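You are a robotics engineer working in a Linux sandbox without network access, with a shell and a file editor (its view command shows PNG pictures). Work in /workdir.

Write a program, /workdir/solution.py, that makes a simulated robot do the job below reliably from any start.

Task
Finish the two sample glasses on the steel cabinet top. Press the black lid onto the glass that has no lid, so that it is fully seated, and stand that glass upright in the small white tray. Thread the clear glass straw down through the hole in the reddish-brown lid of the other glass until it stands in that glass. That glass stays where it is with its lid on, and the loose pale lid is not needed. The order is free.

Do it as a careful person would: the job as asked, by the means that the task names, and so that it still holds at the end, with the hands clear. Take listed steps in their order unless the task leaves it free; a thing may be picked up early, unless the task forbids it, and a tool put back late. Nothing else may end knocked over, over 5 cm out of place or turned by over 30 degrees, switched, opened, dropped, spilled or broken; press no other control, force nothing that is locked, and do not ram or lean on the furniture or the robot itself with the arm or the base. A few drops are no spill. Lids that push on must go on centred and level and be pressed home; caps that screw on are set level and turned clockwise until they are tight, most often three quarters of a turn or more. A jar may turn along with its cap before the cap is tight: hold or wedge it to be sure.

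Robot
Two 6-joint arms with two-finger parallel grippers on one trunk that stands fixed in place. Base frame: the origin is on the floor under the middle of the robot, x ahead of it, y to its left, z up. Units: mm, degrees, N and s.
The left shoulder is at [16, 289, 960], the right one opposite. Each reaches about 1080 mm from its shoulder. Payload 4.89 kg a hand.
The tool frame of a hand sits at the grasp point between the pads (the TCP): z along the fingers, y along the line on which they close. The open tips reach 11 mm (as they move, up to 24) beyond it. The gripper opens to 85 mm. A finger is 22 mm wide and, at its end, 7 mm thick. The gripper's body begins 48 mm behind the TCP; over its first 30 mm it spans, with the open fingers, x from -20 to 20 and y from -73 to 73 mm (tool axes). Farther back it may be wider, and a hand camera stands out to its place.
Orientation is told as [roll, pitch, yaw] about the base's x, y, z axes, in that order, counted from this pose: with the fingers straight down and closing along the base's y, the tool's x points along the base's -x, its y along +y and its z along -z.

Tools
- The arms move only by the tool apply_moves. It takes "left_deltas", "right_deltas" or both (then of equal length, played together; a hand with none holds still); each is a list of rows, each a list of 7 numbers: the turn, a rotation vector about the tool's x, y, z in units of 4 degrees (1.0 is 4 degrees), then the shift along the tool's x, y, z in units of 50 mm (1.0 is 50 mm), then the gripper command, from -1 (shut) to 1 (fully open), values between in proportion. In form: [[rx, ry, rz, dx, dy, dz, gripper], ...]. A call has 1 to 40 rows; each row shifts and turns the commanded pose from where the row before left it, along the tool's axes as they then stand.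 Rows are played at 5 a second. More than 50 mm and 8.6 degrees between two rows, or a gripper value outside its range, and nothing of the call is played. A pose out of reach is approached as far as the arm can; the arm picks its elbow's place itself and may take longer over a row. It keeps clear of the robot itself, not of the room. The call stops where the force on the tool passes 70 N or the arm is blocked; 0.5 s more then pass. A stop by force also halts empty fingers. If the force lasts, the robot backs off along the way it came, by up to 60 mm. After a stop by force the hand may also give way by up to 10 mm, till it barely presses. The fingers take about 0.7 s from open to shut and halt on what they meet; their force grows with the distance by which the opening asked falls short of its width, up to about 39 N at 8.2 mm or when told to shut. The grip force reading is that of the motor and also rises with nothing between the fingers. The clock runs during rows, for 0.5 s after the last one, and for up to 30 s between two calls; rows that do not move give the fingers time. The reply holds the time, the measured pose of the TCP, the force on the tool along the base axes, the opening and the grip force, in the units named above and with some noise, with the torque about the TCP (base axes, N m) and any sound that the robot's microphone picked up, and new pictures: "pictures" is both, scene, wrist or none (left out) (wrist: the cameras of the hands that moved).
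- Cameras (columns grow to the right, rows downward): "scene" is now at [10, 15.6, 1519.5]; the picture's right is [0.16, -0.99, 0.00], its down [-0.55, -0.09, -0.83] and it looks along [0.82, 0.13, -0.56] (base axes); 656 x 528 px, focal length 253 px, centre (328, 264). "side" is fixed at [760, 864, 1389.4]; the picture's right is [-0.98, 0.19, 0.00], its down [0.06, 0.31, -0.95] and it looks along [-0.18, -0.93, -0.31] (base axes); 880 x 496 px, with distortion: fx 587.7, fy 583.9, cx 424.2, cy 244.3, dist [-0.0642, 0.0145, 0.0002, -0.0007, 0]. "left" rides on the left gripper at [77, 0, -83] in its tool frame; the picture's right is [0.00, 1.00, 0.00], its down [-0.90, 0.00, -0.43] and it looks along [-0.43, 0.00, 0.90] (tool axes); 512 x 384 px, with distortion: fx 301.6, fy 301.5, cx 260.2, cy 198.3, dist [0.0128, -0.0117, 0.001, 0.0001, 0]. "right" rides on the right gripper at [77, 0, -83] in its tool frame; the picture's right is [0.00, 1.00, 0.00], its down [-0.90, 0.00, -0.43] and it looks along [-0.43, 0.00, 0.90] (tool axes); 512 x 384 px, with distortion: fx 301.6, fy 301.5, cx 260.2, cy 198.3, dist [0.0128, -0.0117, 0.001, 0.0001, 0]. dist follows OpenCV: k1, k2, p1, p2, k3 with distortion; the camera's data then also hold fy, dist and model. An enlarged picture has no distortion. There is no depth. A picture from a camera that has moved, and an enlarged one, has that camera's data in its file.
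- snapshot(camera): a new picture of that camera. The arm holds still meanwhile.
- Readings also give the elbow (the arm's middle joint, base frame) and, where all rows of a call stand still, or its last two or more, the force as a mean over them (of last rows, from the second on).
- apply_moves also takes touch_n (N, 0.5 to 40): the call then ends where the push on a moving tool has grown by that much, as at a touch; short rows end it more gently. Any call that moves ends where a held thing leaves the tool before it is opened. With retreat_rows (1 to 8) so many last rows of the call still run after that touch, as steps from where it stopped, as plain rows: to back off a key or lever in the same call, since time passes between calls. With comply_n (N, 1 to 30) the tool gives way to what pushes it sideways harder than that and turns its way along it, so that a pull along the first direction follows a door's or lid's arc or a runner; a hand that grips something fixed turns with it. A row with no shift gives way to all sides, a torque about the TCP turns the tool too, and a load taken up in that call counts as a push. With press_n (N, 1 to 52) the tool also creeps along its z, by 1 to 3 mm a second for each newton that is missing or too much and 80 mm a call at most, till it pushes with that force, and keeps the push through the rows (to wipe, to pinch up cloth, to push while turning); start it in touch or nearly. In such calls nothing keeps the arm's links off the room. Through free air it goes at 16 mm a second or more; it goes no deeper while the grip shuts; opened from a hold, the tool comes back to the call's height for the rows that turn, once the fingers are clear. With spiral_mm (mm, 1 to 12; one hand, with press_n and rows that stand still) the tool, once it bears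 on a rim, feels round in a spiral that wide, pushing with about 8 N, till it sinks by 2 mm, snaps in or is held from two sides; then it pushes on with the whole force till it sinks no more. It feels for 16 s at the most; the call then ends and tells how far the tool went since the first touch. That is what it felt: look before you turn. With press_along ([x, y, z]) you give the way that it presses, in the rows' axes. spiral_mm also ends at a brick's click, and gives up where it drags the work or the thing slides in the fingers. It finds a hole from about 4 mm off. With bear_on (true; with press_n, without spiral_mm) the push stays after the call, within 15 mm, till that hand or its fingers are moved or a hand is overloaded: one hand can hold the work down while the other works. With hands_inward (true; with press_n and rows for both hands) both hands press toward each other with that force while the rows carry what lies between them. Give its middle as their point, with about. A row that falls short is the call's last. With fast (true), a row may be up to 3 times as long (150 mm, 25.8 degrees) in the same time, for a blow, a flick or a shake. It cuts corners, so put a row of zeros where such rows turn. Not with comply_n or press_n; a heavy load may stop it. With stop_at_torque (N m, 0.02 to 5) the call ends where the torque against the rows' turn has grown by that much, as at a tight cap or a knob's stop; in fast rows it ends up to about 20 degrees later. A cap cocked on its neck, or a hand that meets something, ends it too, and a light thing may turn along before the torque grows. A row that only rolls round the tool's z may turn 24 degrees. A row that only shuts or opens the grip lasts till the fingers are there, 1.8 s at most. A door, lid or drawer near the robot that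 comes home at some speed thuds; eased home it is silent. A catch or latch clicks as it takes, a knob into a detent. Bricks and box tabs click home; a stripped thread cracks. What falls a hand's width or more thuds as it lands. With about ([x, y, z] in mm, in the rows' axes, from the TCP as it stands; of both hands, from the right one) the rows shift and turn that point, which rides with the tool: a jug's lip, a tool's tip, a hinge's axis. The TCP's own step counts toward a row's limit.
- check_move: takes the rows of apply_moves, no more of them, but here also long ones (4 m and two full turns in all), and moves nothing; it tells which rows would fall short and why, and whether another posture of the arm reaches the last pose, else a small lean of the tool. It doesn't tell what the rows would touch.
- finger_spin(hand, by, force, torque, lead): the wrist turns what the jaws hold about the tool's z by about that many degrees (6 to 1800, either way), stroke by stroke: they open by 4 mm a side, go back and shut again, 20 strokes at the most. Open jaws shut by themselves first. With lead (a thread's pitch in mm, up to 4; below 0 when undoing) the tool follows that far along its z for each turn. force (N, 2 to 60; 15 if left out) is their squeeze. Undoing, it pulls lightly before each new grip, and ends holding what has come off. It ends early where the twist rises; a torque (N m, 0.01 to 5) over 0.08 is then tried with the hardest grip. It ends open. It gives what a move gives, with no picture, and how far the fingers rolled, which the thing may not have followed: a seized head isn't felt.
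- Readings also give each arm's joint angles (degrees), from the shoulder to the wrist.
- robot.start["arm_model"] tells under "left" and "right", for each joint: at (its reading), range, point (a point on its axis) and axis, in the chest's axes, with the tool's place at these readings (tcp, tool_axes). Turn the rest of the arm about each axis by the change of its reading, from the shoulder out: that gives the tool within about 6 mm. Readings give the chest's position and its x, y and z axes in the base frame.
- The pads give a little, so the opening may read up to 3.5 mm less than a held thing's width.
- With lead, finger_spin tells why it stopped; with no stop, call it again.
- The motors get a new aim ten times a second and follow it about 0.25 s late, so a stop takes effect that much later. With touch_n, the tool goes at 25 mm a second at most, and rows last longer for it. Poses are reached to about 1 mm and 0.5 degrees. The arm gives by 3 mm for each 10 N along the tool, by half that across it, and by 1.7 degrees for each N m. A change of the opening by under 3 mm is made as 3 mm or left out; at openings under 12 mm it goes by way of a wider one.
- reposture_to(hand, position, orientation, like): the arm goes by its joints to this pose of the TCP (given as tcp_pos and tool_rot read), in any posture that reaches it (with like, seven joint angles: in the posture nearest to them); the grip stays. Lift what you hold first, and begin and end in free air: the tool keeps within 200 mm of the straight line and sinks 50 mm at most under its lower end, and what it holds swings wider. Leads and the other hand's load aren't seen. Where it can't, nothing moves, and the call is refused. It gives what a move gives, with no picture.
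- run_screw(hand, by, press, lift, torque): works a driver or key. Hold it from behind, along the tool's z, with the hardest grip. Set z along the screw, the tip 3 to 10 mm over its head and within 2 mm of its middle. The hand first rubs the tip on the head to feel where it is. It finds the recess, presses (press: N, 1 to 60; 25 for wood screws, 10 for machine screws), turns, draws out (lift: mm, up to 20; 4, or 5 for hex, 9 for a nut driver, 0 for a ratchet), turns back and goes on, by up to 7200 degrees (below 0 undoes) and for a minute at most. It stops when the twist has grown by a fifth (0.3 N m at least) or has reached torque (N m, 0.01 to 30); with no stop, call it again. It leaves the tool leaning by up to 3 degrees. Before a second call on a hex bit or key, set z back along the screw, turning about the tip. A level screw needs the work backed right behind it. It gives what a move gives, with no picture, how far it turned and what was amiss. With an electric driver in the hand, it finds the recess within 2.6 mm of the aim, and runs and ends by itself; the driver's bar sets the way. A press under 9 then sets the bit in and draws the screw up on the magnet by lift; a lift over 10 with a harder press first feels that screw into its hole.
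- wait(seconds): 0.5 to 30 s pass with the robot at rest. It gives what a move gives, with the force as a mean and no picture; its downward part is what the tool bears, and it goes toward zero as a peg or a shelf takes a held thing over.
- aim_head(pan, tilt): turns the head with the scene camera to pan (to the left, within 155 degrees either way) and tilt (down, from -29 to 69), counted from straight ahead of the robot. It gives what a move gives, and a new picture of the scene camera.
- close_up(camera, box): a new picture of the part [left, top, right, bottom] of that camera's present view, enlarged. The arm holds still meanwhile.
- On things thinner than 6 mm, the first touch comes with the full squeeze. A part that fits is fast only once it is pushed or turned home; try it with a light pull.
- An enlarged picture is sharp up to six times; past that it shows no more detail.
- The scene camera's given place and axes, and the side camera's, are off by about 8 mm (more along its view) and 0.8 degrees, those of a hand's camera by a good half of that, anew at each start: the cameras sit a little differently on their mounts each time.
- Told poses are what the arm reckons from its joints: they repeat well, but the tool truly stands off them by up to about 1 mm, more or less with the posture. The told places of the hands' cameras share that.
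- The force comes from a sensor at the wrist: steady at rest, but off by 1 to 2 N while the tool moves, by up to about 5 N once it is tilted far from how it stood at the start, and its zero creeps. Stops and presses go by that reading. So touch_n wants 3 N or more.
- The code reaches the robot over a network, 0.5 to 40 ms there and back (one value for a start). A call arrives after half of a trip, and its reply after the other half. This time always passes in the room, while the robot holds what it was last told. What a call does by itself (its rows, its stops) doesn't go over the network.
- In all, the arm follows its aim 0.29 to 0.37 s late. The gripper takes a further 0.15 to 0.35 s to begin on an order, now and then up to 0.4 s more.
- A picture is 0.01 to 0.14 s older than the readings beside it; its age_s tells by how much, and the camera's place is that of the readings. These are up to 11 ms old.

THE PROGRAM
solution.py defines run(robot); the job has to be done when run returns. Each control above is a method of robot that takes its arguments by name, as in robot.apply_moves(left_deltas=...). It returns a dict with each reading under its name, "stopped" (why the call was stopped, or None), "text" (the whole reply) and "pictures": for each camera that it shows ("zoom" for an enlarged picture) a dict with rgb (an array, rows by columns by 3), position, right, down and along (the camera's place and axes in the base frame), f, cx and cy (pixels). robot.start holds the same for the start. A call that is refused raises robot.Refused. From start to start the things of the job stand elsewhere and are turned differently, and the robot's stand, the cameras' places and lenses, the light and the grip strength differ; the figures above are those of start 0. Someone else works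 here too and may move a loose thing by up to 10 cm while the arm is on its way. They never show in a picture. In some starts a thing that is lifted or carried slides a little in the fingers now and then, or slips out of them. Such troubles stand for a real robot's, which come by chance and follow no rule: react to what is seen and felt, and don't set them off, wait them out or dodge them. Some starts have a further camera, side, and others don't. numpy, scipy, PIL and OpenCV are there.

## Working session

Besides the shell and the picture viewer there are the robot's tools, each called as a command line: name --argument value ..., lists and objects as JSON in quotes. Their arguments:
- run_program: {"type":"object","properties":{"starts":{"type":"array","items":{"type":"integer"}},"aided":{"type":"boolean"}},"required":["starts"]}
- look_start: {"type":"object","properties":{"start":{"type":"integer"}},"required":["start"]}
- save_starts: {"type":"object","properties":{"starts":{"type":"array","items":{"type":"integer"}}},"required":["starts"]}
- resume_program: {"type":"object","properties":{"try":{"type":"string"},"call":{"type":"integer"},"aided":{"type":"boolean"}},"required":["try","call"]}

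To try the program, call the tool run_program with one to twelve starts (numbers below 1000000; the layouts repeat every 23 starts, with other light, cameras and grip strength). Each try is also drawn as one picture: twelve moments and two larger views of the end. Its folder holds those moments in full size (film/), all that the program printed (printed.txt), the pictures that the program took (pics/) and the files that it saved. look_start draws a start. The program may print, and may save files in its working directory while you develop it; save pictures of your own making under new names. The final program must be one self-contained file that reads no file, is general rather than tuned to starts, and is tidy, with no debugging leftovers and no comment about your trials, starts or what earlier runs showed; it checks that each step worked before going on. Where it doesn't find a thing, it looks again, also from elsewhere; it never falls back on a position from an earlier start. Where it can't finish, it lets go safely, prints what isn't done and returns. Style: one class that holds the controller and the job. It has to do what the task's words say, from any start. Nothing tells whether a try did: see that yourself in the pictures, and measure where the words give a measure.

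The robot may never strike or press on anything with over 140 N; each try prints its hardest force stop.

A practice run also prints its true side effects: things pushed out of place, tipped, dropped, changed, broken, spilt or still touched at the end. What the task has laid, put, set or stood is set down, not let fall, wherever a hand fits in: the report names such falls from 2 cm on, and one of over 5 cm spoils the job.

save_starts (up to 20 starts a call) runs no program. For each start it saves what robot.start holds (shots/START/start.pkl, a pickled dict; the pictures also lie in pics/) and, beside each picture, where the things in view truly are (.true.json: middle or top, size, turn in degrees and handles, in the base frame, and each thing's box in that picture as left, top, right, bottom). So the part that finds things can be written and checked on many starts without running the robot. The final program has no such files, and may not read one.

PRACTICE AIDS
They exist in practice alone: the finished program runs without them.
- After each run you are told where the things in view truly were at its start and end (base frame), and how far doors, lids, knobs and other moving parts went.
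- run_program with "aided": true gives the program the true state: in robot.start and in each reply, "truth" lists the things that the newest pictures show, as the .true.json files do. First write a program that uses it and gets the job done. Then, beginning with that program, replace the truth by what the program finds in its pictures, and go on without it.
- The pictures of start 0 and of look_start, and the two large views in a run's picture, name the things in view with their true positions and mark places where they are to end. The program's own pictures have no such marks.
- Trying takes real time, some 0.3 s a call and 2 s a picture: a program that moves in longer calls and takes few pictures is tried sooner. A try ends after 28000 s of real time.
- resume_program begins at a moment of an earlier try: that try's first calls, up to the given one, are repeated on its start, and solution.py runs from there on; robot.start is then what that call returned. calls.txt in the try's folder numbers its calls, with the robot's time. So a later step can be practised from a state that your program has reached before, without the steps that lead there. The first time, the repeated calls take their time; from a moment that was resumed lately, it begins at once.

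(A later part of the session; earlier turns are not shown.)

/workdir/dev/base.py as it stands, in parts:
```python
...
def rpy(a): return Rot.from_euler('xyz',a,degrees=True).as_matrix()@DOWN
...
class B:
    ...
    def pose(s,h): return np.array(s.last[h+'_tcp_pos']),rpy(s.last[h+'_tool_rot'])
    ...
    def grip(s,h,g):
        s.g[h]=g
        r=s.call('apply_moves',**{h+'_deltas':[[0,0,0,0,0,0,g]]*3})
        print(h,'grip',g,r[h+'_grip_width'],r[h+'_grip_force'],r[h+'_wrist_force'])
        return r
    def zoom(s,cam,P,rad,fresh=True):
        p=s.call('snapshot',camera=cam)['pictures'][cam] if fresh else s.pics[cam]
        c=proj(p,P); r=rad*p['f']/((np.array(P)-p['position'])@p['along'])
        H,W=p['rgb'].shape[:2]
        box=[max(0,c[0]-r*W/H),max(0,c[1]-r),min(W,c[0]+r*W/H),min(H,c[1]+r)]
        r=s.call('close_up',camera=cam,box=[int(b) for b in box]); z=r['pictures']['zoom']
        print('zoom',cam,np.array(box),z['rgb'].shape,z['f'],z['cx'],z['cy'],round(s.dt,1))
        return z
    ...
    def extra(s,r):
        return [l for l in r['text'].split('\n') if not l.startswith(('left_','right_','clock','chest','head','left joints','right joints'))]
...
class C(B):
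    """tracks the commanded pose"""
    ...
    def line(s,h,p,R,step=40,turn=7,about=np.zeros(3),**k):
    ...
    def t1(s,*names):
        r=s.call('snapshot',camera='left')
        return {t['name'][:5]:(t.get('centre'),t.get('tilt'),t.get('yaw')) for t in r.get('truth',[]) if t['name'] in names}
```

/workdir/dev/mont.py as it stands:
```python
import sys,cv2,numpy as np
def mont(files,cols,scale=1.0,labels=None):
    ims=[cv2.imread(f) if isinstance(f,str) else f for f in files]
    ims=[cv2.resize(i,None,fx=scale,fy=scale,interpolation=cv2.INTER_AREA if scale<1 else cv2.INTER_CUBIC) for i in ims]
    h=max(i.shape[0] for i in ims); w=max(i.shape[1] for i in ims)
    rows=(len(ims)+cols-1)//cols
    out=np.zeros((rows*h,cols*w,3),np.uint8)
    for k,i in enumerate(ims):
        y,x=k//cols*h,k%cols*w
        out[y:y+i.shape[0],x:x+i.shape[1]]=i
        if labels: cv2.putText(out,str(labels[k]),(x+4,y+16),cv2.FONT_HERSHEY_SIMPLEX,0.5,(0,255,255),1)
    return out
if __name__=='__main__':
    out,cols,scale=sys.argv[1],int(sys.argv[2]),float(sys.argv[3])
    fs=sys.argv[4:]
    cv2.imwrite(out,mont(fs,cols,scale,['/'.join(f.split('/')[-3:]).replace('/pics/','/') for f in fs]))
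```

resume_program --try "runs/019_start8" --call 22 --aided true

```text
start 8: the program ran to its end; ended at 87 s after 75 calls; force stops 0; side effects: lidded glass/cap came off; lidded glass is still touched; lidded glass/cap is still touched; picture: runs/037_start8/film.png
truly, at the start (base frame, mm): drinking glass middle [447.0, 127.0, 985.0], turned 84.0 degrees; white weighing tray top [595.0, 222.0, 913.0], turned 132.0 degrees; glass straw middle [682.0, -226.0, 915.0], turned -3.0 degrees; dark-lidded drinking glass middle [600.0, 50.0, 985.0], turned 148.0 degrees; dark bamboo lid middle [600.0, 50.0, 1058.0], turned 148.0 degrees; black plastic lid middle [460.0, -35.0, 927.0], turned -45.0 degrees
truly, at the end (base frame, mm): drinking glass middle [447.0, 127.0, 985.0], turned 84.0 degrees; white weighing tray top [595.0, 222.0, 913.0], turned 132.0 degrees; glass straw middle [682.0, -226.0, 915.0], turned -3.0 degrees; dark-lidded drinking glass middle [600.0, 50.0, 985.0], turned 148.0 degrees; dark bamboo lid middle [600.0, 50.0, 1065.0], turned 175.0 degrees; black plastic lid middle [460.0, -35.0, 927.0], turned -45.0 degrees; weighing tray middle [595.0, 222.0, 917.0], turned 132.0 degrees; top supply cabinet drawer middle [618.0, 89.0, 779.0], slid to 0.0 (shut 0.0, open 475.0); second supply cabinet drawer middle [618.0, 89.0, 635.0], slid to 0.0 (shut 0.0, open 475.0); bamboo lid middle [976.0, 71.0, 919.0], turned -45.0 degrees
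truly, parts that move: top supply cabinet drawer slides from 0 (shut) to 475 (open) mm: 0 at the start, 0 to 0 on the way, 0 at the end; second supply cabinet drawer slides from 0 (shut) to 475 (open) mm: 0 at the start, 0 to 0 on the way, 0 at the end
077.5 20 0 0 [599.9, 49.3, 1076.6] [0.3, 0.0, 19.8] [-0.6, 2.2, -1.2] [0.1, -0.03, 0.01] [] [] [([601.0, 50.0, 985.0], 0, 148.0), ([601.0, 50.0, 1063.0], 0, 167.0)]
1077.5 22 0 0 [599.9, 49.6, 1076.7] [0.2, 0.1, 22.0] [0.2, 0.9, -1.1] [0.1, 0.03, -0.01] [] [] [([601.0, 50.0, 985.0], 0, 148.0), ([600.0, 50.0, 1063.0], 0, 170.0)]
1077.5 24 0 0 [599.9, 49.7, 1076.6] [-0.1, 0.2, 23.9] [-0.2, 0.8, -2.3] [0.12, -0.01, -0.02] [] [] [([601.0, 50.0, 985.0], 0, 148.0), ([601.0, 50.0, 1063.0], 0, 172.0)]
1077.5 26 0 0 [599.9, 49.6, 1076.6] [0.0, 0.2, 26.0] [0.0, 1.0, -1.1] [0.11, 0.02, -0.02] [] [] [([601.0, 50.0, 985.0], 0, 148.0), ([601.0, 50.0, 1063.0], 0, 174.0)]
1077.5 28 0 0 [599.9, 49.3, 1076.6] [0.2, 0.1, 27.9] [-0.1, 2.4, -0.9] [0.06, 0.03, -0.02] [] [] [([601.0, 50.0, 985.0], 0, 148.0), ([601.0, 50.0, 1063.0], 0, 176.0)]
1077.5 30 0 0 [599.9, 49.7, 1076.5] [0.2, 0.1, 29.9] [0.3, 0.6, -0.5] [0.06, 0.03, -0.04] [] [] [([600.0, 50.0, 985.0], 0, 148.0), ([600.0, 50.0, 1063.0], 0, 178.0)]
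1077.5 28 0 0 [600.0, 49.5, 1076.6] [0.3, 0.1, 28.3] [-0.4, 0.8, -0.7] [0.12, -0.02, 0.03] [] [] [([600.0, 50.0, 985.0], 0, 148.0), ([601.0, 50.0, 1063.0], 0, 176.0)]
1077.5 28 2 0 [600.3, 48.8, 1076.9] [2.0, 0.0, 28.0] [0.1, 2.5, -0.1] [0.09, 0.1, -0.01] [] [] [([600.0, 50.0, 985.0], 0, 148.0), ([601.0, 50.0, 1063.0], 2, 176.0)]
1077.5 28 4 0 [600.6, 48.4, 1077.2] [4.0, -0.1, 28.0] [0.1, 1.3, -0.5] [0.07, 0.02, -0.01] [] [] [([600.0, 50.0, 985.0], 0, 148.0), ([601.0, 50.0, 1063.0], 4, 176.0)]
1077.5 28 6 0 [600.9, 47.9, 1077.3] [5.7, 0.1, 28.0] [-0.2, 1.4, -0.3] [0.01, -0.01, -0.03] [] [] [([600.0, 50.0, 985.0], 0, 148.0), ([601.0, 49.0, 1064.0], 6, 176.0)]
1077.5 28 8 0 [601.3, 47.5, 1077.6] [8.0, 0.1, 27.9] [-1.2, 2.4, -0.5] [-0.06, 0.04, -0.02] [] [] [([601.0, 50.0, 985.0], 0, 148.0), ([601.0, 49.0, 1064.0], 8, 176.0)]
1077.5 28 4 0 [600.6, 48.2, 1078.5] [4.2, 0.0, 27.9] [0.1, 2.2, 2.4] [0.11, 0.09, 0.03] [] [] [([601.0, 50.0, 985.0], 0, 148.0), ([601.0, 49.0, 1065.0], 4, 176.0)]
1077.5 28 0 0 [600.1, 49.8, 1080.1] [0.0, -0.2, 27.8] [-0.6, 1.5, 4.0] [0.22, -0.03, 0.03] [] [] [([600.0, 50.0, 985.0], 0, 148.0), ([600.0, 50.0, 1067.0], 0, 176.0)]
1077.5 28 -4 0 [599.6, 50.9, 1079.5] [-4.4, -0.2, 28.0] [-0.7, 0.6, 4.6] [0.0, -0.25, 0.03] [] [] [([600.0, 50.0, 985.0], 0, 148.0), ([600.0, 50.0, 1066.0], 5, 175.0)]
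1077.5 28 -8 0 [598.9, 51.6, 1078.6] [-8.1, -0.1, 28.1] [2.1, 1.0, 4.1] [0.06, -0.03, 0.05] [] [] [([600.0, 50.0, 985.0], 0, 148.0), ([600.0, 50.0, 1065.0], 9, 175.0)]
```

```bash
cd /workdir; d=$(ls -d runs/*|tail -1); cut -c1-260 $d/printed.txt
```

```text
(array([ 600.1,   50. , 1077.5]), array([[-1., -0., -0.],
       [-0.,  1.,  0.],
       [ 0.,  0., -1.]]))
1077.5 0 0 0 [599.9, 49.7, 1076.9] [0.2, 0.0, 0.1] [-0.3, 2.0, -2.2] [0.01, 0.0, 0.01] [] [] [([600.0, 50.0, 985.0], 0, 148.0), ([601.0, 50.0, 1063.0], 0, 148.0)]
1077.5 2 0 0 [599.8, 49.8, 1076.9] [-0.1, 0.0, 1.9] [-0.6, 1.6, -1.1] [0.07, -0.05, -0.04] [] [] [([601.0, 50.0, 985.0], 0, 148.0), ([601.0, 50.0, 1063.0], 0, 150.0)]
1077.5 4 0 0 [599.9, 49.8, 1076.9] [0.0, 0.0, 3.8] [-0.7, 1.6, -1.6] [0.07, -0.04, -0.02] [] [] [([601.0, 50.0, 985.0], 0, 148.0), ([601.0, 50.0, 1063.0], 0, 152.0)]
1077.5 6 0 0 [599.9, 49.7, 1076.9] [0.2, 0.0, 5.8] [-0.4, 1.1, -1.3] [0.14, -0.01, -0.01] [] [] [([601.0, 50.0, 985.0], 0, 148.0), ([601.0, 50.0, 1063.0], 0, 154.0)]
1077.5 8 0 0 [599.9, 49.8, 1076.7] [-0.1, 0.1, 7.8] [-0.8, 1.3, -1.4] [0.09, -0.07, -0.01] [] [] [([601.0, 50.0, 985.0], 0, 148.0), ([601.0, 50.0, 1063.0], 0, 156.0)]
1077.5 10 0 0 [599.8, 49.8, 1076.7] [0.0, 0.1, 10.0] [-0.7, 1.0, -1.4] [0.05, -0.08, -0.04] [] [] [([600.0, 50.0, 985.0], 0, 148.0), ([600.0, 50.0, 1063.0], 0, 158.0)]
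1077.5 12 0 0 [599.9, 49.7, 1076.7] [0.2, 0.0, 11.8] [0.4, 1.3, -0.6] [0.06, 0.09, -0.04] [] [] [([601.0, 50.0, 985.0], 0, 148.0), ([601.0, 50.0, 1063.0], 0, 159.0)]
1077.5 14 0 0 [599.9, 49.8, 1076.6] [-0.1, 0.1, 13.9] [-0.5, 1.4, -1.0] [0.08, -0.02, -0.03] [] [] [([601.0, 50.0, 985.0], 0, 148.0), ([601.0, 50.0, 1063.0], 0, 162.0)]
1077.5 16 0 0 [599.9, 49.8, 1076.6] [0.0, 0.1, 15.9] [-0.2, 1.1, -0.7] [0.03, -0.01, -0.03] [] [] [([600.0, 50.0, 985.0], 0, 148.0), ([600.0, 50.0, 1063.0], 0, 164.0)]
1077.5 18 0 0 [599.9, 49.6, 1076.6] [0.2, 0.1, 17.8] [-0.6, 1.1, -0.6] [0.1, -0.06, -0.01] [] [] [([601.0, 50.0, 985.0], 0, 148.0), ([601.0, 50.0, 1063.0], 0, 166.0)]
1077.5 20 0 0 [599.9, 49.3, 1076.6] [0.3, 0.0, 19.8] [-0.6, 2.2, -1.2] [0.1, -0.03, 0.01] [] [] [([601.0, 50.0, 985.0], 0, 148.0), ([601.0, 50.0, 1063.0], 0, 167.0)]
1077.5 22 0 0 [599.9, 49.6, 1076.7] [0.2, 0.1, 22.0] [0.2, 0.9, -1.1] [0.1, 0.03, -0.01] [] [] [([601.0, 50.0, 985.0], 0, 148.0), ([600.0, 50.0, 1063.0], 0, 170.0)]
1077.5 24 0 0 [599.9, 49.7, 1076.6] [-0.1, 0.2, 23.9] [-0.2, 0.8, -2.3] [0.12, -0.01, -0.02] [] [] [([601.0, 50.0, 985.0], 0, 148.0), ([601.0, 50.0, 1063.0], 0, 172.0)]
1077.5 26 0 0 [599.9, 49.6, 1076.6] [0.0, 0.2, 26.0] [0.0, 1.0, -1.1] [0.11, 0.02, -0.02] [] [] [([601.0, 50.0, 985.0], 0, 148.0), ([601.0, 50.0, 1063.0], 0, 174.0)]
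1077.5 28 0 0 [599.9, 49.3, 1076.6] [0.2, 0.1, 27.9] [-0.1, 2.4, -0.9] [0.06, 0.03, -0.02] [] [] [([601.0, 50.0, 985.0], 0, 148.0), ([601.0, 50.0, 1063.0], 0, 176.0)]
1077.5 30 0 0 [599.9, 49.7, 1076.5] [0.2, 0.1, 29.9] [0.3, 0.6, -0.5] [0.06, 0.03, -0.04] [] [] [([600.0, 50.0, 985.0], 0, 148.0), ([600.0, 50.0, 1063.0], 0, 178.0)]
1077.5 28 0 0 [600.0, 49.5, 1076.6] [0.3, 0.1, 28.3] [-0.4, 0.8, -0.7] [0.12, -0.02, 0.03] [] [] [([600.0, 50.0, 985.0], 0, 148.0), ([601.0, 50.0, 1063.0], 0, 176.0)]
1077.5 28 2 0 [600.3, 48.8, 1076.9] [2.0, 0.0, 28.0] [0.1, 2.5, -0.1] [0.09, 0.1, -0.01] [] [] [([600.0, 50.0, 985.0], 0, 148.0), ([601.0, 50.0, 1063.0], 2, 176.0)]
1077.5 28 4 0 [600.6, 48.4, 1077.2] [4.0, -0.1, 28.0] [0.1, 1.3, -0.5] [0.07, 0.02, -0.01] [] [] [([600.0, 50.0, 985.0], 0, 148.0), ([601.0, 50.0, 1063.0], 4, 176.0)]
1077.5 28 6 0 [600.9, 47.9, 1077.3] [5.7, 0.1, 28.0] [-0.2, 1.4, -0.3] [0.01, -0.01, -0.03] [] [] [([600.0, 50.0, 985.0], 0, 148.0), ([601.0, 49.0, 1064.0], 6, 176.0)]
1077.5 28 8 0 [601.3, 47.5, 1077.6] [8.0, 0.1, 27.9] [-1.2, 2.4, -0.5] [-0.06, 0.04, -0.02] [] [] [([601.0, 50.0, 985.0], 0, 148.0), ([601.0, 49.0, 1064.0], 8, 176.0)]
1077.5 28 4 0 [600.6, 48.2, 1078.5] [4.2, 0.0, 27.9] [0.1, 2.2, 2.4] [0.11, 0.09, 0.03] [] [] [([601.0, 50.0, 985.0], 0, 148.0), ([601.0, 49.0, 1065.0], 4, 176.0)]
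1077.5 28 0 0 [600.1, 49.8, 1080.1] [0.0, -0.2, 27.8] [-0.6, 1.5, 4.0] [0.22, -0.03, 0.03] [] [] [([600.0, 50.0, 985.0], 0, 148.0), ([600.0, 50.0, 1067.0], 0, 176.0)]
1077.5 28 -4 0 [599.6, 50.9, 1079.5] [-4.4, -0.2, 28.0] [-0.7, 0.6, 4.6] [0.0, -0.25, 0.03] [] [] [([600.0, 50.0, 985.0], 0, 148.0), ([600.0, 50.0, 1066.0], 5, 175.0)]
1077.5 28 -8 0 [598.9, 51.6, 1078.6] [-8.1, -0.1, 28.1] [2.1, 1.0, 4.1] [0.06, -0.03, 0.05] [] [] [([600.0, 50.0, 985.0], 0, 148.0), ([600.0, 50.0, 1065.0], 9, 175.0)]
```

```bash
cd /workdir; cat > dev/e1.py <<'E'
import io,contextlib
def run(robot):
    b=C(robot); b.g={'left':-1,'right':-1}
    G=np.array([447,127,0.]); b.cmd['left']=(G+[0,1,1200],rpy([0,0,0]))
    N=('black plastic lid',)
    def q(f,*a,**k):
        with contextlib.redirect_stdout(io.StringIO()): return f(*a,**k)
    b.grip('right',1)
    p,R=b.cmd['right']; b.line('right',p-R[:,2]*90,R)
    R=rpy([0,-90,45]); P=G+[0,0,1168.]
    b.line('right',P-R[:,2]*100,R); b.line('right',P-R[:,2]*3,R,step=15)
    for yaw in range(0,33,2):
        q(b.line,'left',G+[0,1,1200],rpy([0,0,yaw]))
        r=q(b.grip,'right',-1); r=q(b.still,'right',3)
        print(yaw,r['right_grip_width'],r['right_grip_force'],r['left_tool_rot'],r['left_wrist_force'],r['left_wrist_torque'],b.t1(*N))
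        if yaw==0: b.zoom('side',G+[0,0,1170],70)
        q(b.grip,'right',0.6)
E
cat dev/base.py dev/e1.py > solution.py
```

```text
(no output)
```

resume_program --try "runs/027_start8" --call 11 --aided true

```text
start 8: the program ran to its end; ended at 124 s after 91 calls; force stops 0; side effects: black lid is still touched; picture: runs/038_start8/film.png
truly, at the start (base frame, mm): drinking glass middle [447.0, 127.0, 985.0], turned 84.0 degrees; white weighing tray top [595.0, 222.0, 913.0], turned 132.0 degrees; glass straw middle [682.0, -226.0, 915.0], turned -3.0 degrees; dark-lidded drinking glass middle [600.0, 50.0, 985.0], turned 148.0 degrees; dark bamboo lid middle [600.0, 50.0, 1058.0], turned 148.0 degrees; black plastic lid middle [460.0, -35.0, 927.0], turned -45.0 degrees
truly, at the end (base frame, mm): drinking glass middle [448.0, 127.0, 985.0], turned 84.0 degrees; white weighing tray top [595.0, 222.0, 913.0], turned 132.0 degrees; glass straw middle [682.0, -226.0, 915.0], turned -3.0 degrees; dark-lidded drinking glass middle [600.0, 50.0, 985.0], turned 148.0 degrees; black plastic lid middle [447.0, 127.0, 1189.0], turned -13.0 degrees; dark bamboo lid middle [600.0, 50.0, 1058.0], turned 148.0 degrees; weighing tray middle [595.0, 222.0, 917.0], turned 132.0 degrees; top supply cabinet drawer middle [618.0, 89.0, 779.0], slid to 0.0 (shut 0.0, open 475.0)
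truly, parts that move: top supply cabinet drawer slides from 0 (shut) to 475 (open) mm: 0 at the start, 0 to 0 on the way, 0 at the end; second supply cabinet drawer slides from 0 (shut) to 475 (open) mm: 0 at the start, 0 to 0 on the way, 0 at the end
right grip 1 85.1 0.1 [-0.3, -0.5, 2.7]
right path [ 384.3   64.2 1052. ] err [-0.34  0.12 -0.53] 0.11 F [0.6, 0.5, 2.0] [-0.3, 0.15, -0.04] w 85.1 stop  t 24.8
right path [ 376.2   56.2 1168.5] err [-0.09 -0.09  0.5 ] 0.32 F [-0.4, 0.1, 1.9] [-0.3, 0.12, -0.11] w 85.1 stop  t 26.1
right path [ 445.5  124.6 1168.1] err [ 0.62 -0.28  0.1 ] 0.22 F [-0.3, -0.6, 2.2] [-0.36, 0.13, -0.02] w 85.1 stop  t 28.1
0 59.6 30.2 [-0.1, -0.1, 0.0] [1.5, -0.7, -0.5] [0.0, -0.04, -0.06] {'black': ([447.0, 127.0, 1189.0], 0, -45.0)}
zoom side [439.36 161.48 605.84 255.31] (497, 880, 3) 2863.1 -74.3 440.9 0.7
2 59.6 30.2 [-0.1, 0.0, 1.9] [0.2, -1.2, -1.0] [0.11, -0.15, -0.02] {'black': ([447.0, 127.0, 1189.0], 0, -43.0)}
4 59.6 30.8 [-0.1, 0.0, 4.0] [1.2, -0.6, -0.6] [0.01, -0.01, -0.03] {'black': ([447.0, 127.0, 1189.0], 0, -41.0)}
6 59.2 30.5 [0.0, 0.0, 5.7] [0.0, 0.3, -1.0] [-0.03, -0.06, -0.21] {'black': ([447.0, 127.0, 1190.0], 0, -39.0)}
8 59.2 30.4 [0.0, -0.1, 7.8] [1.2, -0.8, -1.0] [0.11, -0.02, 0.0] {'black': ([447.0, 127.0, 1189.0], 0, -37.0)}
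10 59.2 30.6 [0.0, -0.1, 10.1] [2.6, -0.6, -1.2] [0.11, -0.01, 0.05] {'black': ([447.0, 127.0, 1189.0], 0, -35.0)}
12 59.2 30.3 [-0.1, -0.1, 11.9] [0.3, -0.7, -1.2] [0.04, -0.1, 0.0] {'black': ([447.0, 127.0, 1189.0], 0, -33.0)}
14 59.6 30.4 [-0.1, -0.1, 14.0] [0.7, -0.6, -1.2] [0.05, -0.08, -0.05] {'black': ([447.0, 127.0, 1189.0], 0, -31.0)}
16 59.6 31.0 [-0.1, -0.1, 15.9] [1.0, 0.1, -1.1] [0.01, -0.05, -0.09] {'black': ([447.0, 127.0, 1189.0], 0, -29.0)}
18 59.6 30.8 [-0.1, -0.1, 18.0] [1.6, -0.5, -1.0] [0.03, 0.06, -0.05] {'black': ([447.0, 127.0, 1189.0], 0, -27.0)}
20 59.6 30.5 [-0.1, -0.1, 19.8] [2.8, -0.6, -0.5] [0.1, -0.01, 0.01] {'black': ([447.0, 127.0, 1189.0], 0, -25.0)}
22 59.6 30.5 [-0.1, -0.1, 22.0] [1.9, -1.0, -1.2] [0.13, -0.23, -0.07] {'black': ([447.0, 127.0, 1189.0], 0, -23.0)}
24 59.2 30.6 [-0.1, -0.1, 23.8] [1.7, -0.5, -1.4] [0.06, -0.19, -0.01] {'black': ([447.0, 127.0, 1189.0], 0, -21.0)}
26 59.2 30.5 [-0.1, -0.1, 26.0] [2.3, -0.2, -1.0] [0.0, -0.14, 0.04] {'black': ([447.0, 127.0, 1189.0], 0, -19.0)}
28 59.2 30.6 [-0.1, -0.1, 28.1] [2.5, -0.3, -0.1] [0.06, -0.06, -0.1] {'black': ([447.0, 127.0, 1189.0], 0, -17.0)}
30 59.2 31.3 [-0.1, -0.1, 30.0] [2.9, -0.1, -1.3] [-0.02, 0.02, -0.03] {'black': ([447.0, 127.0, 1189.0], 0, -15.0)}
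32 59.6 30.7 [-0.1, 0.0, 32.1] [0.2, 0.1, -0.3] [-0.01, -0.04, -0.06] {'black': ([447.0, 127.0, 1189.0], 0, -13.0)}
```

```bash
cd /workdir; d=$(ls -d runs/*|tail -1); cut -c1-260 $d/printed.txt; ls $d/pics | grep zoom
```

```text
right grip 1 85.1 0.1 [-0.3, -0.5, 2.7]
right path [ 384.3   64.2 1052. ] err [-0.34  0.12 -0.53] 0.11 F [0.6, 0.5, 2.0] [-0.3, 0.15, -0.04] w 85.1 stop  t 24.8
right path [ 376.2   56.2 1168.5] err [-0.09 -0.09  0.5 ] 0.32 F [-0.4, 0.1, 1.9] [-0.3, 0.12, -0.11] w 85.1 stop  t 26.1
right path [ 445.5  124.6 1168.1] err [ 0.62 -0.28  0.1 ] 0.22 F [-0.3, -0.6, 2.2] [-0.36, 0.13, -0.02] w 85.1 stop  t 28.1
0 59.6 30.2 [-0.1, -0.1, 0.0] [1.5, -0.7, -0.5] [0.0, -0.04, -0.06] {'black': ([447.0, 127.0, 1189.0], 0, -45.0)}
zoom side [439.36 161.48 605.84 255.31] (497, 880, 3) 2863.1 -74.3 440.9 0.7
2 59.6 30.2 [-0.1, 0.0, 1.9] [0.2, -1.2, -1.0] [0.11, -0.15, -0.02] {'black': ([447.0, 127.0, 1189.0], 0, -43.0)}
4 59.6 30.8 [-0.1, 0.0, 4.0] [1.2, -0.6, -0.6] [0.01, -0.01, -0.03] {'black': ([447.0, 127.0, 1189.0], 0, -41.0)}
6 59.2 30.5 [0.0, 0.0, 5.7] [0.0, 0.3, -1.0] [-0.03, -0.06, -0.21] {'black': ([447.0, 127.0, 1190.0], 0, -39.0)}
8 59.2 30.4 [0.0, -0.1, 7.8] [1.2, -0.8, -1.0] [0.11, -0.02, 0.0] {'black': ([447.0, 127.0, 1189.0], 0, -37.0)}
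10 59.2 30.6 [0.0, -0.1, 10.1] [2.6, -0.6, -1.2] [0.11, -0.01, 0.05] {'black': ([447.0, 127.0, 1189.0], 0, -35.0)}
12 59.2 30.3 [-0.1, -0.1, 11.9] [0.3, -0.7, -1.2] [0.04, -0.1, 0.0] {'black': ([447.0, 127.0, 1189.0], 0, -33.0)}
14 59.6 30.4 [-0.1, -0.1, 14.0] [0.7, -0.6, -1.2] [0.05, -0.08, -0.05] {'black': ([447.0, 127.0, 1189.0], 0, -31.0)}
16 59.6 31.0 [-0.1, -0.1, 15.9] [1.0, 0.1, -1.1] [0.01, -0.05, -0.09] {'black': ([447.0, 127.0, 1189.0], 0, -29.0)}
18 59.6 30.8 [-0.1, -0.1, 18.0] [1.6, -0.5, -1.0] [0.03, 0.06, -0.05] {'black': ([447.0, 127.0, 1189.0], 0, -27.0)}
20 59.6 30.5 [-0.1, -0.1, 19.8] [2.8, -0.6, -0.5] [0.1, -0.01, 0.01] {'black': ([447.0, 127.0, 1189.0], 0, -25.0)}
22 59.6 30.5 [-0.1, -0.1, 22.0] [1.9, -1.0, -1.2] [0.13, -0.23, -0.07] {'black': ([447.0, 127.0, 1189.0], 0, -23.0)}
24 59.2 30.6 [-0.1, -0.1, 23.8] [1.7, -0.5, -1.4] [0.06, -0.19, -0.01] {'black': ([447.0, 127.0, 1189.0], 0, -21.0)}
26 59.2 30.5 [-0.1, -0.1, 26.0] [2.3, -0.2, -1.0] [0.0, -0.14, 0.04] {'black': ([447.0, 127.0, 1189.0], 0, -19.0)}
28 59.2 30.6 [-0.1, -0.1, 28.1] [2.5, -0.3, -0.1] [0.06, -0.06, -0.1] {'black': ([447.0, 127.0, 1189.0], 0, -17.0)}
30 59.2 31.3 [-0.1, -0.1, 30.0] [2.9, -0.1, -1.3] [-0.02, 0.02, -0.03] {'black': ([447.0, 127.0, 1189.0], 0, -15.0)}
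32 59.6 30.7 [-0.1, 0.0, 32.1] [0.2, 0.1, -0.3] [-0.01, -0.04, -0.06] {'black': ([447.0, 127.0, 1189.0], 0, -13.0)}
027_zoom.json
027_zoom.png
```

```bash
cd /workdir; cat > dev/e1.py <<'E'
import io,contextlib
def run(robot):
    b=C(robot); b.g={'left':-1,'right':-1}
    G=np.array([600,50,0.]); b.cmd['left']=(G+[0,0,1095],rpy([0,0,0]))
    N=('dark bamboo lid',)
    def q(f,*a,**k):
        with contextlib.redirect_stdout(io.StringIO()): return f(*a,**k)
    b.line('left',G+[0,0,1200],rpy([0,0,0]))
    b.grip('right',1)
    p,R=b.cmd['right']; b.line('right',p-R[:,2]*90,R)
    R=rpy([0,-90,45]); P=G+[0,0,1200-21.3+5.5-11]
    b.line('right',P-R[:,2]*100,R); b.line('right',P-R[:,2]*3,R,step=15)
    for yaw in range(0,41,2):
        q(b.line,'left',G+[0,0,1200],rpy([0,0,yaw]))
        r=q(b.grip,'right',-1); r=q(b.still,'right',3)
        print(yaw,r['right_grip_width'],r['right_grip_force'],r['left_tool_rot'],r['left_wrist_force'],r['left_wrist_torque'],b.t1(*N))
        if yaw==0: b.zoom('side',G+[0,0,1175],70)
        q(b.grip,'right',0.6)
E
cat dev/base.py dev/e1.py > solution.py
```

```text
(no output)
```

resume_program --try "runs/019_start8" --call 46 --aided true

```text
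start 8: the program ran to its end; ended at 170 s after 112 calls; force stops 0; side effects: lidded glass/cap is still touched; picture: runs/039_start8/film.png
truly, at the start (base frame, mm): drinking glass middle [447.0, 127.0, 985.0], turned 84.0 degrees; white weighing tray top [595.0, 222.0, 913.0], turned 132.0 degrees; glass straw middle [682.0, -226.0, 915.0], turned -3.0 degrees; dark-lidded drinking glass middle [600.0, 50.0, 985.0], turned 148.0 degrees; dark bamboo lid middle [600.0, 50.0, 1058.0], turned 148.0 degrees; black plastic lid middle [460.0, -35.0, 927.0], turned -45.0 degrees
truly, at the end (base frame, mm): drinking glass middle [447.0, 127.0, 985.0], turned 84.0 degrees; white weighing tray top [595.0, 222.0, 913.0], turned 132.0 degrees; glass straw middle [682.0, -226.0, 915.0], turned -3.0 degrees; dark-lidded drinking glass middle [601.0, 50.0, 985.0], turned 148.0 degrees; dark bamboo lid middle [601.0, 50.0, 1186.0], turned -172.0 degrees; black plastic lid middle [460.0, -35.0, 927.0], turned -45.0 degrees; weighing tray middle [595.0, 222.0, 917.0], turned 132.0 degrees; top supply cabinet drawer middle [618.0, 89.0, 779.0], slid to 0.0 (shut 0.0, open 475.0)
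truly, parts that move: top supply cabinet drawer slides from 0 (shut) to 475 (open) mm: 0 at the start, 0 to 0 on the way, 0 at the end; second supply cabinet drawer slides from 0 (shut) to 475 (open) mm: 0 at the start, 0 to 0 on the way, 0 at the end
] 0.14 F [-0.4, -0.3, 2.4] [-0.39, 0.15, -0.05] w 85.1 stop  t 51.5
0 59.6 30.3 [0.2, 0.0, 0.1] [-0.4, 1.4, -0.1] [0.21, -0.04, 0.01] {'dark ': ([600.0, 50.0, 1187.0], 0, 148.0)}
zoom side [322.88 159.23 495.13 256.31] (497, 880, 3) 2786.4 519.8 437.3 0.6
2 59.6 30.8 [0.1, 0.0, 1.9] [0.2, -0.5, -1.4] [0.05, 0.02, 0.02] {'dark ': ([600.0, 50.0, 1187.0], 0, 150.0)}
4 59.6 30.6 [0.1, 0.0, 4.0] [0.3, 0.7, -0.6] [-0.02, -0.03, -0.02] {'dark ': ([600.0, 50.0, 1186.0], 0, 152.0)}
6 59.6 30.9 [0.2, 0.0, 5.9] [-0.4, 2.1, -0.9] [0.13, -0.01, -0.08] {'dark ': ([600.0, 50.0, 1187.0], 0, 154.0)}
8 59.2 30.5 [0.1, 0.0, 8.1] [0.0, 0.9, -1.0] [0.17, 0.0, -0.03] {'dark ': ([600.0, 50.0, 1187.0], 0, 156.0)}
10 59.2 30.1 [0.1, 0.0, 10.0] [-1.0, 1.2, -0.9] [0.05, -0.13, -0.07] {'dark ': ([600.0, 50.0, 1186.0], 0, 158.0)}
12 59.2 30.4 [0.1, 0.0, 11.9] [-0.1, 0.9, -0.3] [0.09, 0.0, 0.0] {'dark ': ([600.0, 50.0, 1187.0], 0, 160.0)}
14 59.6 30.5 [0.1, 0.0, 13.9] [-0.7, 0.5, -1.1] [0.14, -0.01, 0.03] {'dark ': ([600.0, 50.0, 1186.0], 0, 162.0)}
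16 59.6 30.8 [0.1, 0.0, 16.0] [-0.7, 1.1, -1.1] [0.06, -0.15, -0.12] {'dark ': ([600.0, 50.0, 1186.0], 0, 164.0)}
18 59.6 30.2 [0.1, 0.0, 17.9] [0.7, 0.8, -0.1] [0.22, 0.29, 0.12] {'dark ': ([600.0, 50.0, 1186.0], 0, 166.0)}
20 59.6 30.7 [0.2, 0.0, 19.8] [-0.6, 2.5, 0.3] [0.01, 0.03, -0.11] {'dark ': ([600.0, 50.0, 1186.0], 0, 168.0)}
22 59.6 31.0 [0.2, 0.0, 21.9] [-0.7, 2.2, -0.5] [0.07, -0.05, -0.01] {'dark ': ([600.0, 50.0, 1186.0], 0, 170.0)}
24 59.2 30.7 [0.1, 0.0, 23.9] [0.0, 2.8, -0.1] [-0.06, -0.01, -0.12] {'dark ': ([601.0, 50.0, 1186.0], 0, 172.0)}
26 59.2 30.3 [0.2, 0.0, 25.8] [-0.4, 1.6, 0.2] [-0.08, 0.08, -0.08] {'dark ': ([600.0, 50.0, 1186.0], 0, 173.0)}
28 59.6 30.9 [0.2, 0.0, 27.8] [0.1, 2.0, -0.6] [0.17, 0.1, 0.03] {'dark ': ([600.0, 50.0, 1186.0], 0, 175.0)}
30 59.6 30.6 [0.2, 0.0, 30.0] [-0.2, 2.3, -0.1] [0.1, 0.02, 0.06] {'dark ': ([601.0, 50.0, 1186.0], 0, 178.0)}
32 59.6 30.1 [0.3, 0.0, 32.1] [-0.1, 2.5, -0.4] [0.08, 0.06, 0.05] {'dark ': ([600.0, 50.0, 1186.0], 0, 180.0)}
34 59.6 30.2 [0.3, 0.0, 33.9] [-0.7, 2.6, -0.9] [0.05, -0.08, 0.04] {'dark ': ([601.0, 50.0, 1186.0], 0, -178.0)}
36 59.6 31.2 [0.2, 0.0, 36.0] [-1.2, 0.5, -0.6] [0.04, -0.07, -0.01] {'dark ': ([601.0, 50.0, 1186.0], 0, -176.0)}
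38 59.2 30.5 [0.1, 0.0, 37.8] [0.1, -0.3, -0.4] [0.15, 0.06, 0.02] {'dark ': ([601.0, 50.0, 1186.0], 0, -175.0)}
40 59.2 30.9 [0.1, 0.0, 40.0] [0.2, -0.4, 0.3] [0.18, 0.1, 0.04] {'dark ': ([601.0, 50.0, 1186.0], 0, -172.0)}
```

```bash
cd /workdir; d=$(ls -d runs/*|tail -1); cut -c1-260 $d/printed.txt; python3 dev/mont.py /tmp/m.png 2 0.8 runs/038*/pics/*zoom.png $d/pics/*zoom.png
```

```text
left path [ 600.    49.4 1199.7] err [ 0.  -0.6 -0.3] 0.22 F [-0.2, -0.6, -1.0] [0.06, -0.03, -0.01] w 69.6 stop  t 45.1
right grip 1 85.1 0.0 [0.5, -0.7, 2.3]
right path [ 537.5  -12.9 1052.4] err [ 0.16  0.22 -0.43] 0.0 F [-0.2, 0.4, 2.1] [-0.33, 0.13, -0.1] w 85.1 stop  t 48.0
right path [ 529.5  -20.3 1173.9] err [0.21 0.41 0.7 ] 0.1 F [0.3, 0.3, 2.3] [-0.35, 0.15, -0.05] w 85.1 stop  t 49.5
right path [ 598.5   47.9 1173.3] err [0.62 0.02 0.1 ] 0.14 F [-0.4, -0.3, 2.4] [-0.39, 0.15, -0.05] w 85.1 stop  t 51.5
0 59.6 30.3 [0.2, 0.0, 0.1] [-0.4, 1.4, -0.1] [0.21, -0.04, 0.01] {'dark ': ([600.0, 50.0, 1187.0], 0, 148.0)}
zoom side [322.88 159.23 495.13 256.31] (497, 880, 3) 2786.4 519.8 437.3 0.6
2 59.6 30.8 [0.1, 0.0, 1.9] [0.2, -0.5, -1.4] [0.05, 0.02, 0.02] {'dark ': ([600.0, 50.0, 1187.0], 0, 150.0)}
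4 59.6 30.6 [0.1, 0.0, 4.0] [0.3, 0.7, -0.6] [-0.02, -0.03, -0.02] {'dark ': ([600.0, 50.0, 1186.0], 0, 152.0)}
6 59.6 30.9 [0.2, 0.0, 5.9] [-0.4, 2.1, -0.9] [0.13, -0.01, -0.08] {'dark ': ([600.0, 50.0, 1187.0], 0, 154.0)}
8 59.2 30.5 [0.1, 0.0, 8.1] [0.0, 0.9, -1.0] [0.17, 0.0, -0.03] {'dark ': ([600.0, 50.0, 1187.0], 0, 156.0)}
10 59.2 30.1 [0.1, 0.0, 10.0] [-1.0, 1.2, -0.9] [0.05, -0.13, -0.07] {'dark ': ([600.0, 50.0, 1186.0], 0, 158.0)}
12 59.2 30.4 [0.1, 0.0, 11.9] [-0.1, 0.9, -0.3] [0.09, 0.0, 0.0] {'dark ': ([600.0, 50.0, 1187.0], 0, 160.0)}
14 59.6 30.5 [0.1, 0.0, 13.9] [-0.7, 0.5, -1.1] [0.14, -0.01, 0.03] {'dark ': ([600.0, 50.0, 1186.0], 0, 162.0)}
16 59.6 30.8 [0.1, 0.0, 16.0] [-0.7, 1.1, -1.1] [0.06, -0.15, -0.12] {'dark ': ([600.0, 50.0, 1186.0], 0, 164.0)}
18 59.6 30.2 [0.1, 0.0, 17.9] [0.7, 0.8, -0.1] [0.22, 0.29, 0.12] {'dark ': ([600.0, 50.0, 1186.0], 0, 166.0)}
20 59.6 30.7 [0.2, 0.0, 19.8] [-0.6, 2.5, 0.3] [0.01, 0.03, -0.11] {'dark ': ([600.0, 50.0, 1186.0], 0, 168.0)}
22 59.6 31.0 [0.2, 0.0, 21.9] [-0.7, 2.2, -0.5] [0.07, -0.05, -0.01] {'dark ': ([600.0, 50.0, 1186.0], 0, 170.0)}
24 59.2 30.7 [0.1, 0.0, 23.9] [0.0, 2.8, -0.1] [-0.06, -0.01, -0.12] {'dark ': ([601.0, 50.0, 1186.0], 0, 172.0)}
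26 59.2 30.3 [0.2, 0.0, 25.8] [-0.4, 1.6, 0.2] [-0.08, 0.08, -0.08] {'dark ': ([600.0, 50.0, 1186.0], 0, 173.0)}
28 59.6 30.9 [0.2, 0.0, 27.8] [0.1, 2.0, -0.6] [0.17, 0.1, 0.03] {'dark ': ([600.0, 50.0, 1186.0], 0, 175.0)}
30 59.6 30.6 [0.2, 0.0, 30.0] [-0.2, 2.3, -0.1] [0.1, 0.02, 0.06] {'dark ': ([601.0, 50.0, 1186.0], 0, 178.0)}
32 59.6 30.1 [0.3, 0.0, 32.1] [-0.1, 2.5, -0.4] [0.08, 0.06, 0.05] {'dark ': ([600.0, 50.0, 1186.0], 0, 180.0)}
34 59.6 30.2 [0.3, 0.0, 33.9] [-0.7, 2.6, -0.9] [0.05, -0.08, 0.04] {'dark ': ([601.0, 50.0, 1186.0], 0, -178.0)}
36 59.6 31.2 [0.2, 0.0, 36.0] [-1.2, 0.5, -0.6] [0.04, -0.07, -0.01] {'dark ': ([601.0, 50.0, 1186.0], 0, -176.0)}
38 59.2 30.5 [0.1, 0.0, 37.8] [0.1, -0.3, -0.4] [0.15, 0.06, 0.02] {'dark ': ([601.0, 50.0, 1186.0], 0, -175.0)}
40 59.2 30.9 [0.1, 0.0, 40.0] [0.2, -0.4, 0.3] [0.18, 0.1, 0.04] {'dark ': ([601.0, 50.0, 1186.0], 0, -172.0)}
```

View /tmp/m.png

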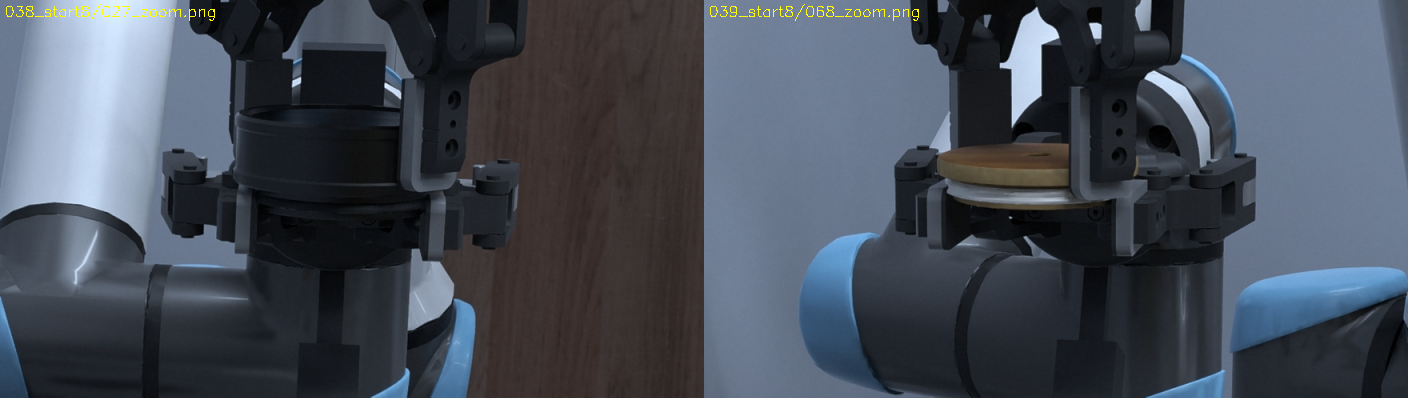

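```bash
cd /workdir; cat > dev/e1.py <<'E'
import io,contextlib
def run(robot):
    b=C(robot); b.g={'left':-1,'right':-1}
    G=np.array([600,50,0.]); a=np.array([0,0,21.3])
    b.cmd['left']=(G+[0,0,1095],rpy([0,0,0]))
    N=('dark bamboo lid','dark-lidded drinking glass')
    def q(f,*a,**k):
        with contextlib.redirect_stdout(io.StringIO()): return f(*a,**k)
    def mv(z,th=0,be=-90,push=0,yaw=0,pr=True,step=1):
        u=np.array([np.cos(np.radians(be)),np.sin(np.radians(be)),0])
        Rk=Rot.from_rotvec(np.cross([0,0,1],u)*np.radians(th)).as_matrix()@rpy([0,0,yaw])
        r0=q(b.line,'left',G+[0,0.7,1059+z]+u*push-Rk@a,Rk,step=step,turn=1,about=a); r=q(b.still,'left',3)
        p,Rm=b.pose('left')
        if pr: print(z,th,be,push,yaw,p+Rm@a-G-[0,0,1059],r['left_tool_rot'],r['left_wrist_force'],r['left_wrist_torque'],b.extra(r0),r0['stopped'],list(b.t1(*N).values()))
        return r0
    mv(12,10,-90,-4,step=3); mv(2,10,-90,-4); mv(2,10,-90,3)
    mv(-3,10,-90,3.5); mv(-3,4,-90,3); mv(-3,1.2,-90,3)
    for yaw in range(3,37,3): mv(-3.5,1.2,-90,3,yaw)
    for z in (-5,-7,-10,-13): mv(z,0,-90,0,36)
E
cat dev/base.py dev/e1.py > solution.py
```

```text
(no output)
```

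resume_program --try "runs/019_start8" --call 46 --aided true

```text
start 8: the program ran to its end; ended at 105 s after 66 calls; force stops 0; side effects: lidded glass is still touched; lidded glass/cap is still touched; picture: runs/040_start8/film.png
truly, at the start (base frame, mm): drinking glass middle [447.0, 127.0, 985.0], turned 84.0 degrees; white weighing tray top [595.0, 222.0, 913.0], turned 132.0 degrees; glass straw middle [682.0, -226.0, 915.0], turned -3.0 degrees; dark-lidded drinking glass middle [600.0, 50.0, 985.0], turned 148.0 degrees; dark bamboo lid middle [600.0, 50.0, 1058.0], turned 148.0 degrees; black plastic lid middle [460.0, -35.0, 927.0], turned -45.0 degrees
truly, at the end (base frame, mm): drinking glass middle [447.0, 127.0, 985.0], turned 84.0 degrees; white weighing tray top [595.0, 222.0, 913.0], turned 132.0 degrees; glass straw middle [682.0, -226.0, 915.0], turned -3.0 degrees; dark-lidded drinking glass middle [600.0, 50.0, 985.0], turned 149.0 degrees; dark bamboo lid middle [600.0, 50.0, 1065.0], turned 158.0 degrees; black plastic lid middle [460.0, -35.0, 927.0], turned -45.0 degrees; weighing tray middle [595.0, 222.0, 917.0], turned 132.0 degrees; top supply cabinet drawer middle [618.0, 89.0, 779.0], slid to 0.0 (shut 0.0, open 475.0); second supply cabinet drawer middle [618.0, 89.0, 635.0], slid to 0.0 (shut 0.0, open 475.0); bamboo lid middle [976.0, 71.0, 919.0], turned -45.0 degrees
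truly, parts that move: top supply cabinet drawer slides from 0 (shut) to 475 (open) mm: 0 at the start, 0 to 0 on the way, 0 at the end; second supply cabinet drawer slides from 0 (shut) to 475 (open) mm: 0 at the start, 0 to 0 on the way, 0 at the end
, 5.5] [-0.9, 4.6, 3.7] [0.19, 0.04, -0.3] [] None [([601.0, 49.0, 985.0], 0, 148.0), ([601.0, 49.0, 1066.0], 1, 153.0)]
-3.5 1.2 -90 3 9 [ 0.54 -1.07 -0.49] [1.4, -0.3, 7.9] [-0.8, 4.5, 3.6] [0.21, -0.08, -0.45] [] None [([600.0, 49.0, 985.0], 0, 149.0), ([600.0, 49.0, 1066.0], 1, 154.0)]
-3.5 1.2 -90 3 12 [ 0.69 -1.45 -0.39] [1.4, -0.5, 10.7] [0.4, 5.8, 3.9] [0.32, 0.08, -0.6] [] None [([600.0, 49.0, 985.0], 0, 149.0), ([600.0, 48.0, 1066.0], 2, 154.0)]
-3.5 1.2 -90 3 15 [ 0.25 -1.51 -0.69] [1.5, -0.5, 13.7] [0.8, 6.8, 3.8] [0.18, 0.05, -0.76] [] None [([600.0, 49.0, 985.0], 0, 149.0), ([600.0, 48.0, 1066.0], 2, 155.0)]
-3.5 1.2 -90 3 18 [ 0.14 -1.28 -0.99] [1.3, -0.5, 16.2] [-0.3, 4.9, 3.6] [0.32, 0.01, -0.9] [] None [([600.0, 49.0, 985.0], 0, 150.0), ([599.0, 48.0, 1066.0], 2, 156.0)]
-3.5 1.2 -90 3 21 [ 0.35 -1.47 -1.29] [1.3, -0.6, 19.4] [-0.8, 6.2, 3.8] [0.21, 0.08, -0.94] [] None [([600.0, 49.0, 985.0], 0, 150.0), ([599.0, 48.0, 1066.0], 2, 156.0)]
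-3.5 1.2 -90 3 24 [-0.02 -1.37 -1.49] [1.6, -0.6, 22.3] [0.2, 5.1, 1.8] [0.07, 0.12, -0.91] [] None [([600.0, 49.0, 985.0], 0, 150.0), ([599.0, 48.0, 1066.0], 3, 156.0)]
-3.5 1.2 -90 3 27 [ 0.12 -1.52 -2.09] [1.5, -0.5, 25.9] [-0.4, 4.0, 2.3] [0.14, 0.05, -0.58] [] None [([600.0, 49.0, 985.0], 0, 150.0), ([600.0, 48.0, 1066.0], 3, 155.0)]
-3.5 1.2 -90 3 30 [ 0.23 -1.2  -2.29] [1.5, -0.6, 28.6] [-0.4, 3.5, 3.0] [0.23, 0.03, -0.73] [] None [([600.0, 49.0, 985.0], 0, 150.0), ([600.0, 48.0, 1066.0], 3, 156.0)]
-3.5 1.2 -90 3 33 [-0.03 -1.17 -2.49] [1.5, -0.8, 31.2] [-0.7, 3.9, 2.5] [0.21, -0.01, -0.9] [] None [([600.0, 49.0, 985.0], 1, 150.0), ([599.0, 48.0, 1066.0], 3, 156.0)]
-3.5 1.2 -90 3 36 [ 0.02 -1.54 -2.59] [1.2, -0.9, 35.0] [-0.4, 3.1, -0.2] [0.18, -0.02, -0.52] [] None [([600.0, 49.0, 985.0], 1, 150.0), ([600.0, 48.0, 1066.0], 3, 158.0)]
-5 0 -90 0 36 [ 0.02 -0.13 -2.4 ] [-0.1, 0.0, 35.3] [0.8, -1.4, 3.8] [0.16, 0.04, -0.28] [] None [([600.0, 50.0, 985.0], 0, 149.0), ([600.0, 50.0, 1066.0], 2, 158.0)]
-7 0 -90 0 36 [ 0.25 -0.31 -2.5 ] [-0.1, -0.1, 35.4] [0.4, -0.1, 7.5] [0.17, 0.0, -0.21] [] None [([600.0, 50.0, 985.0], 0, 149.0), ([600.0, 50.0, 1066.0], 2, 158.0)]
-10 0 -90 0 36 [ 0.36 -0.36 -2.7 ] [0.0, -0.2, 35.5] [-0.4, -0.3, 13.9] [0.26, 0.15, -0.1] [] None [([600.0, 50.0, 985.0], 0, 149.0), ([600.0, 50.0, 1066.0], 2, 158.0)]
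-13 0 -90 0 36 [ 0.25 -0.48 -3.6 ] [-0.4, -0.2, 35.5] [-1.5, -1.5, 16.8] [0.1, -0.02, -0.2] [] None [([600.0, 50.0, 985.0], 0, 149.0), ([600.0, 50.0, 1065.0], 3, 158.0)]
```

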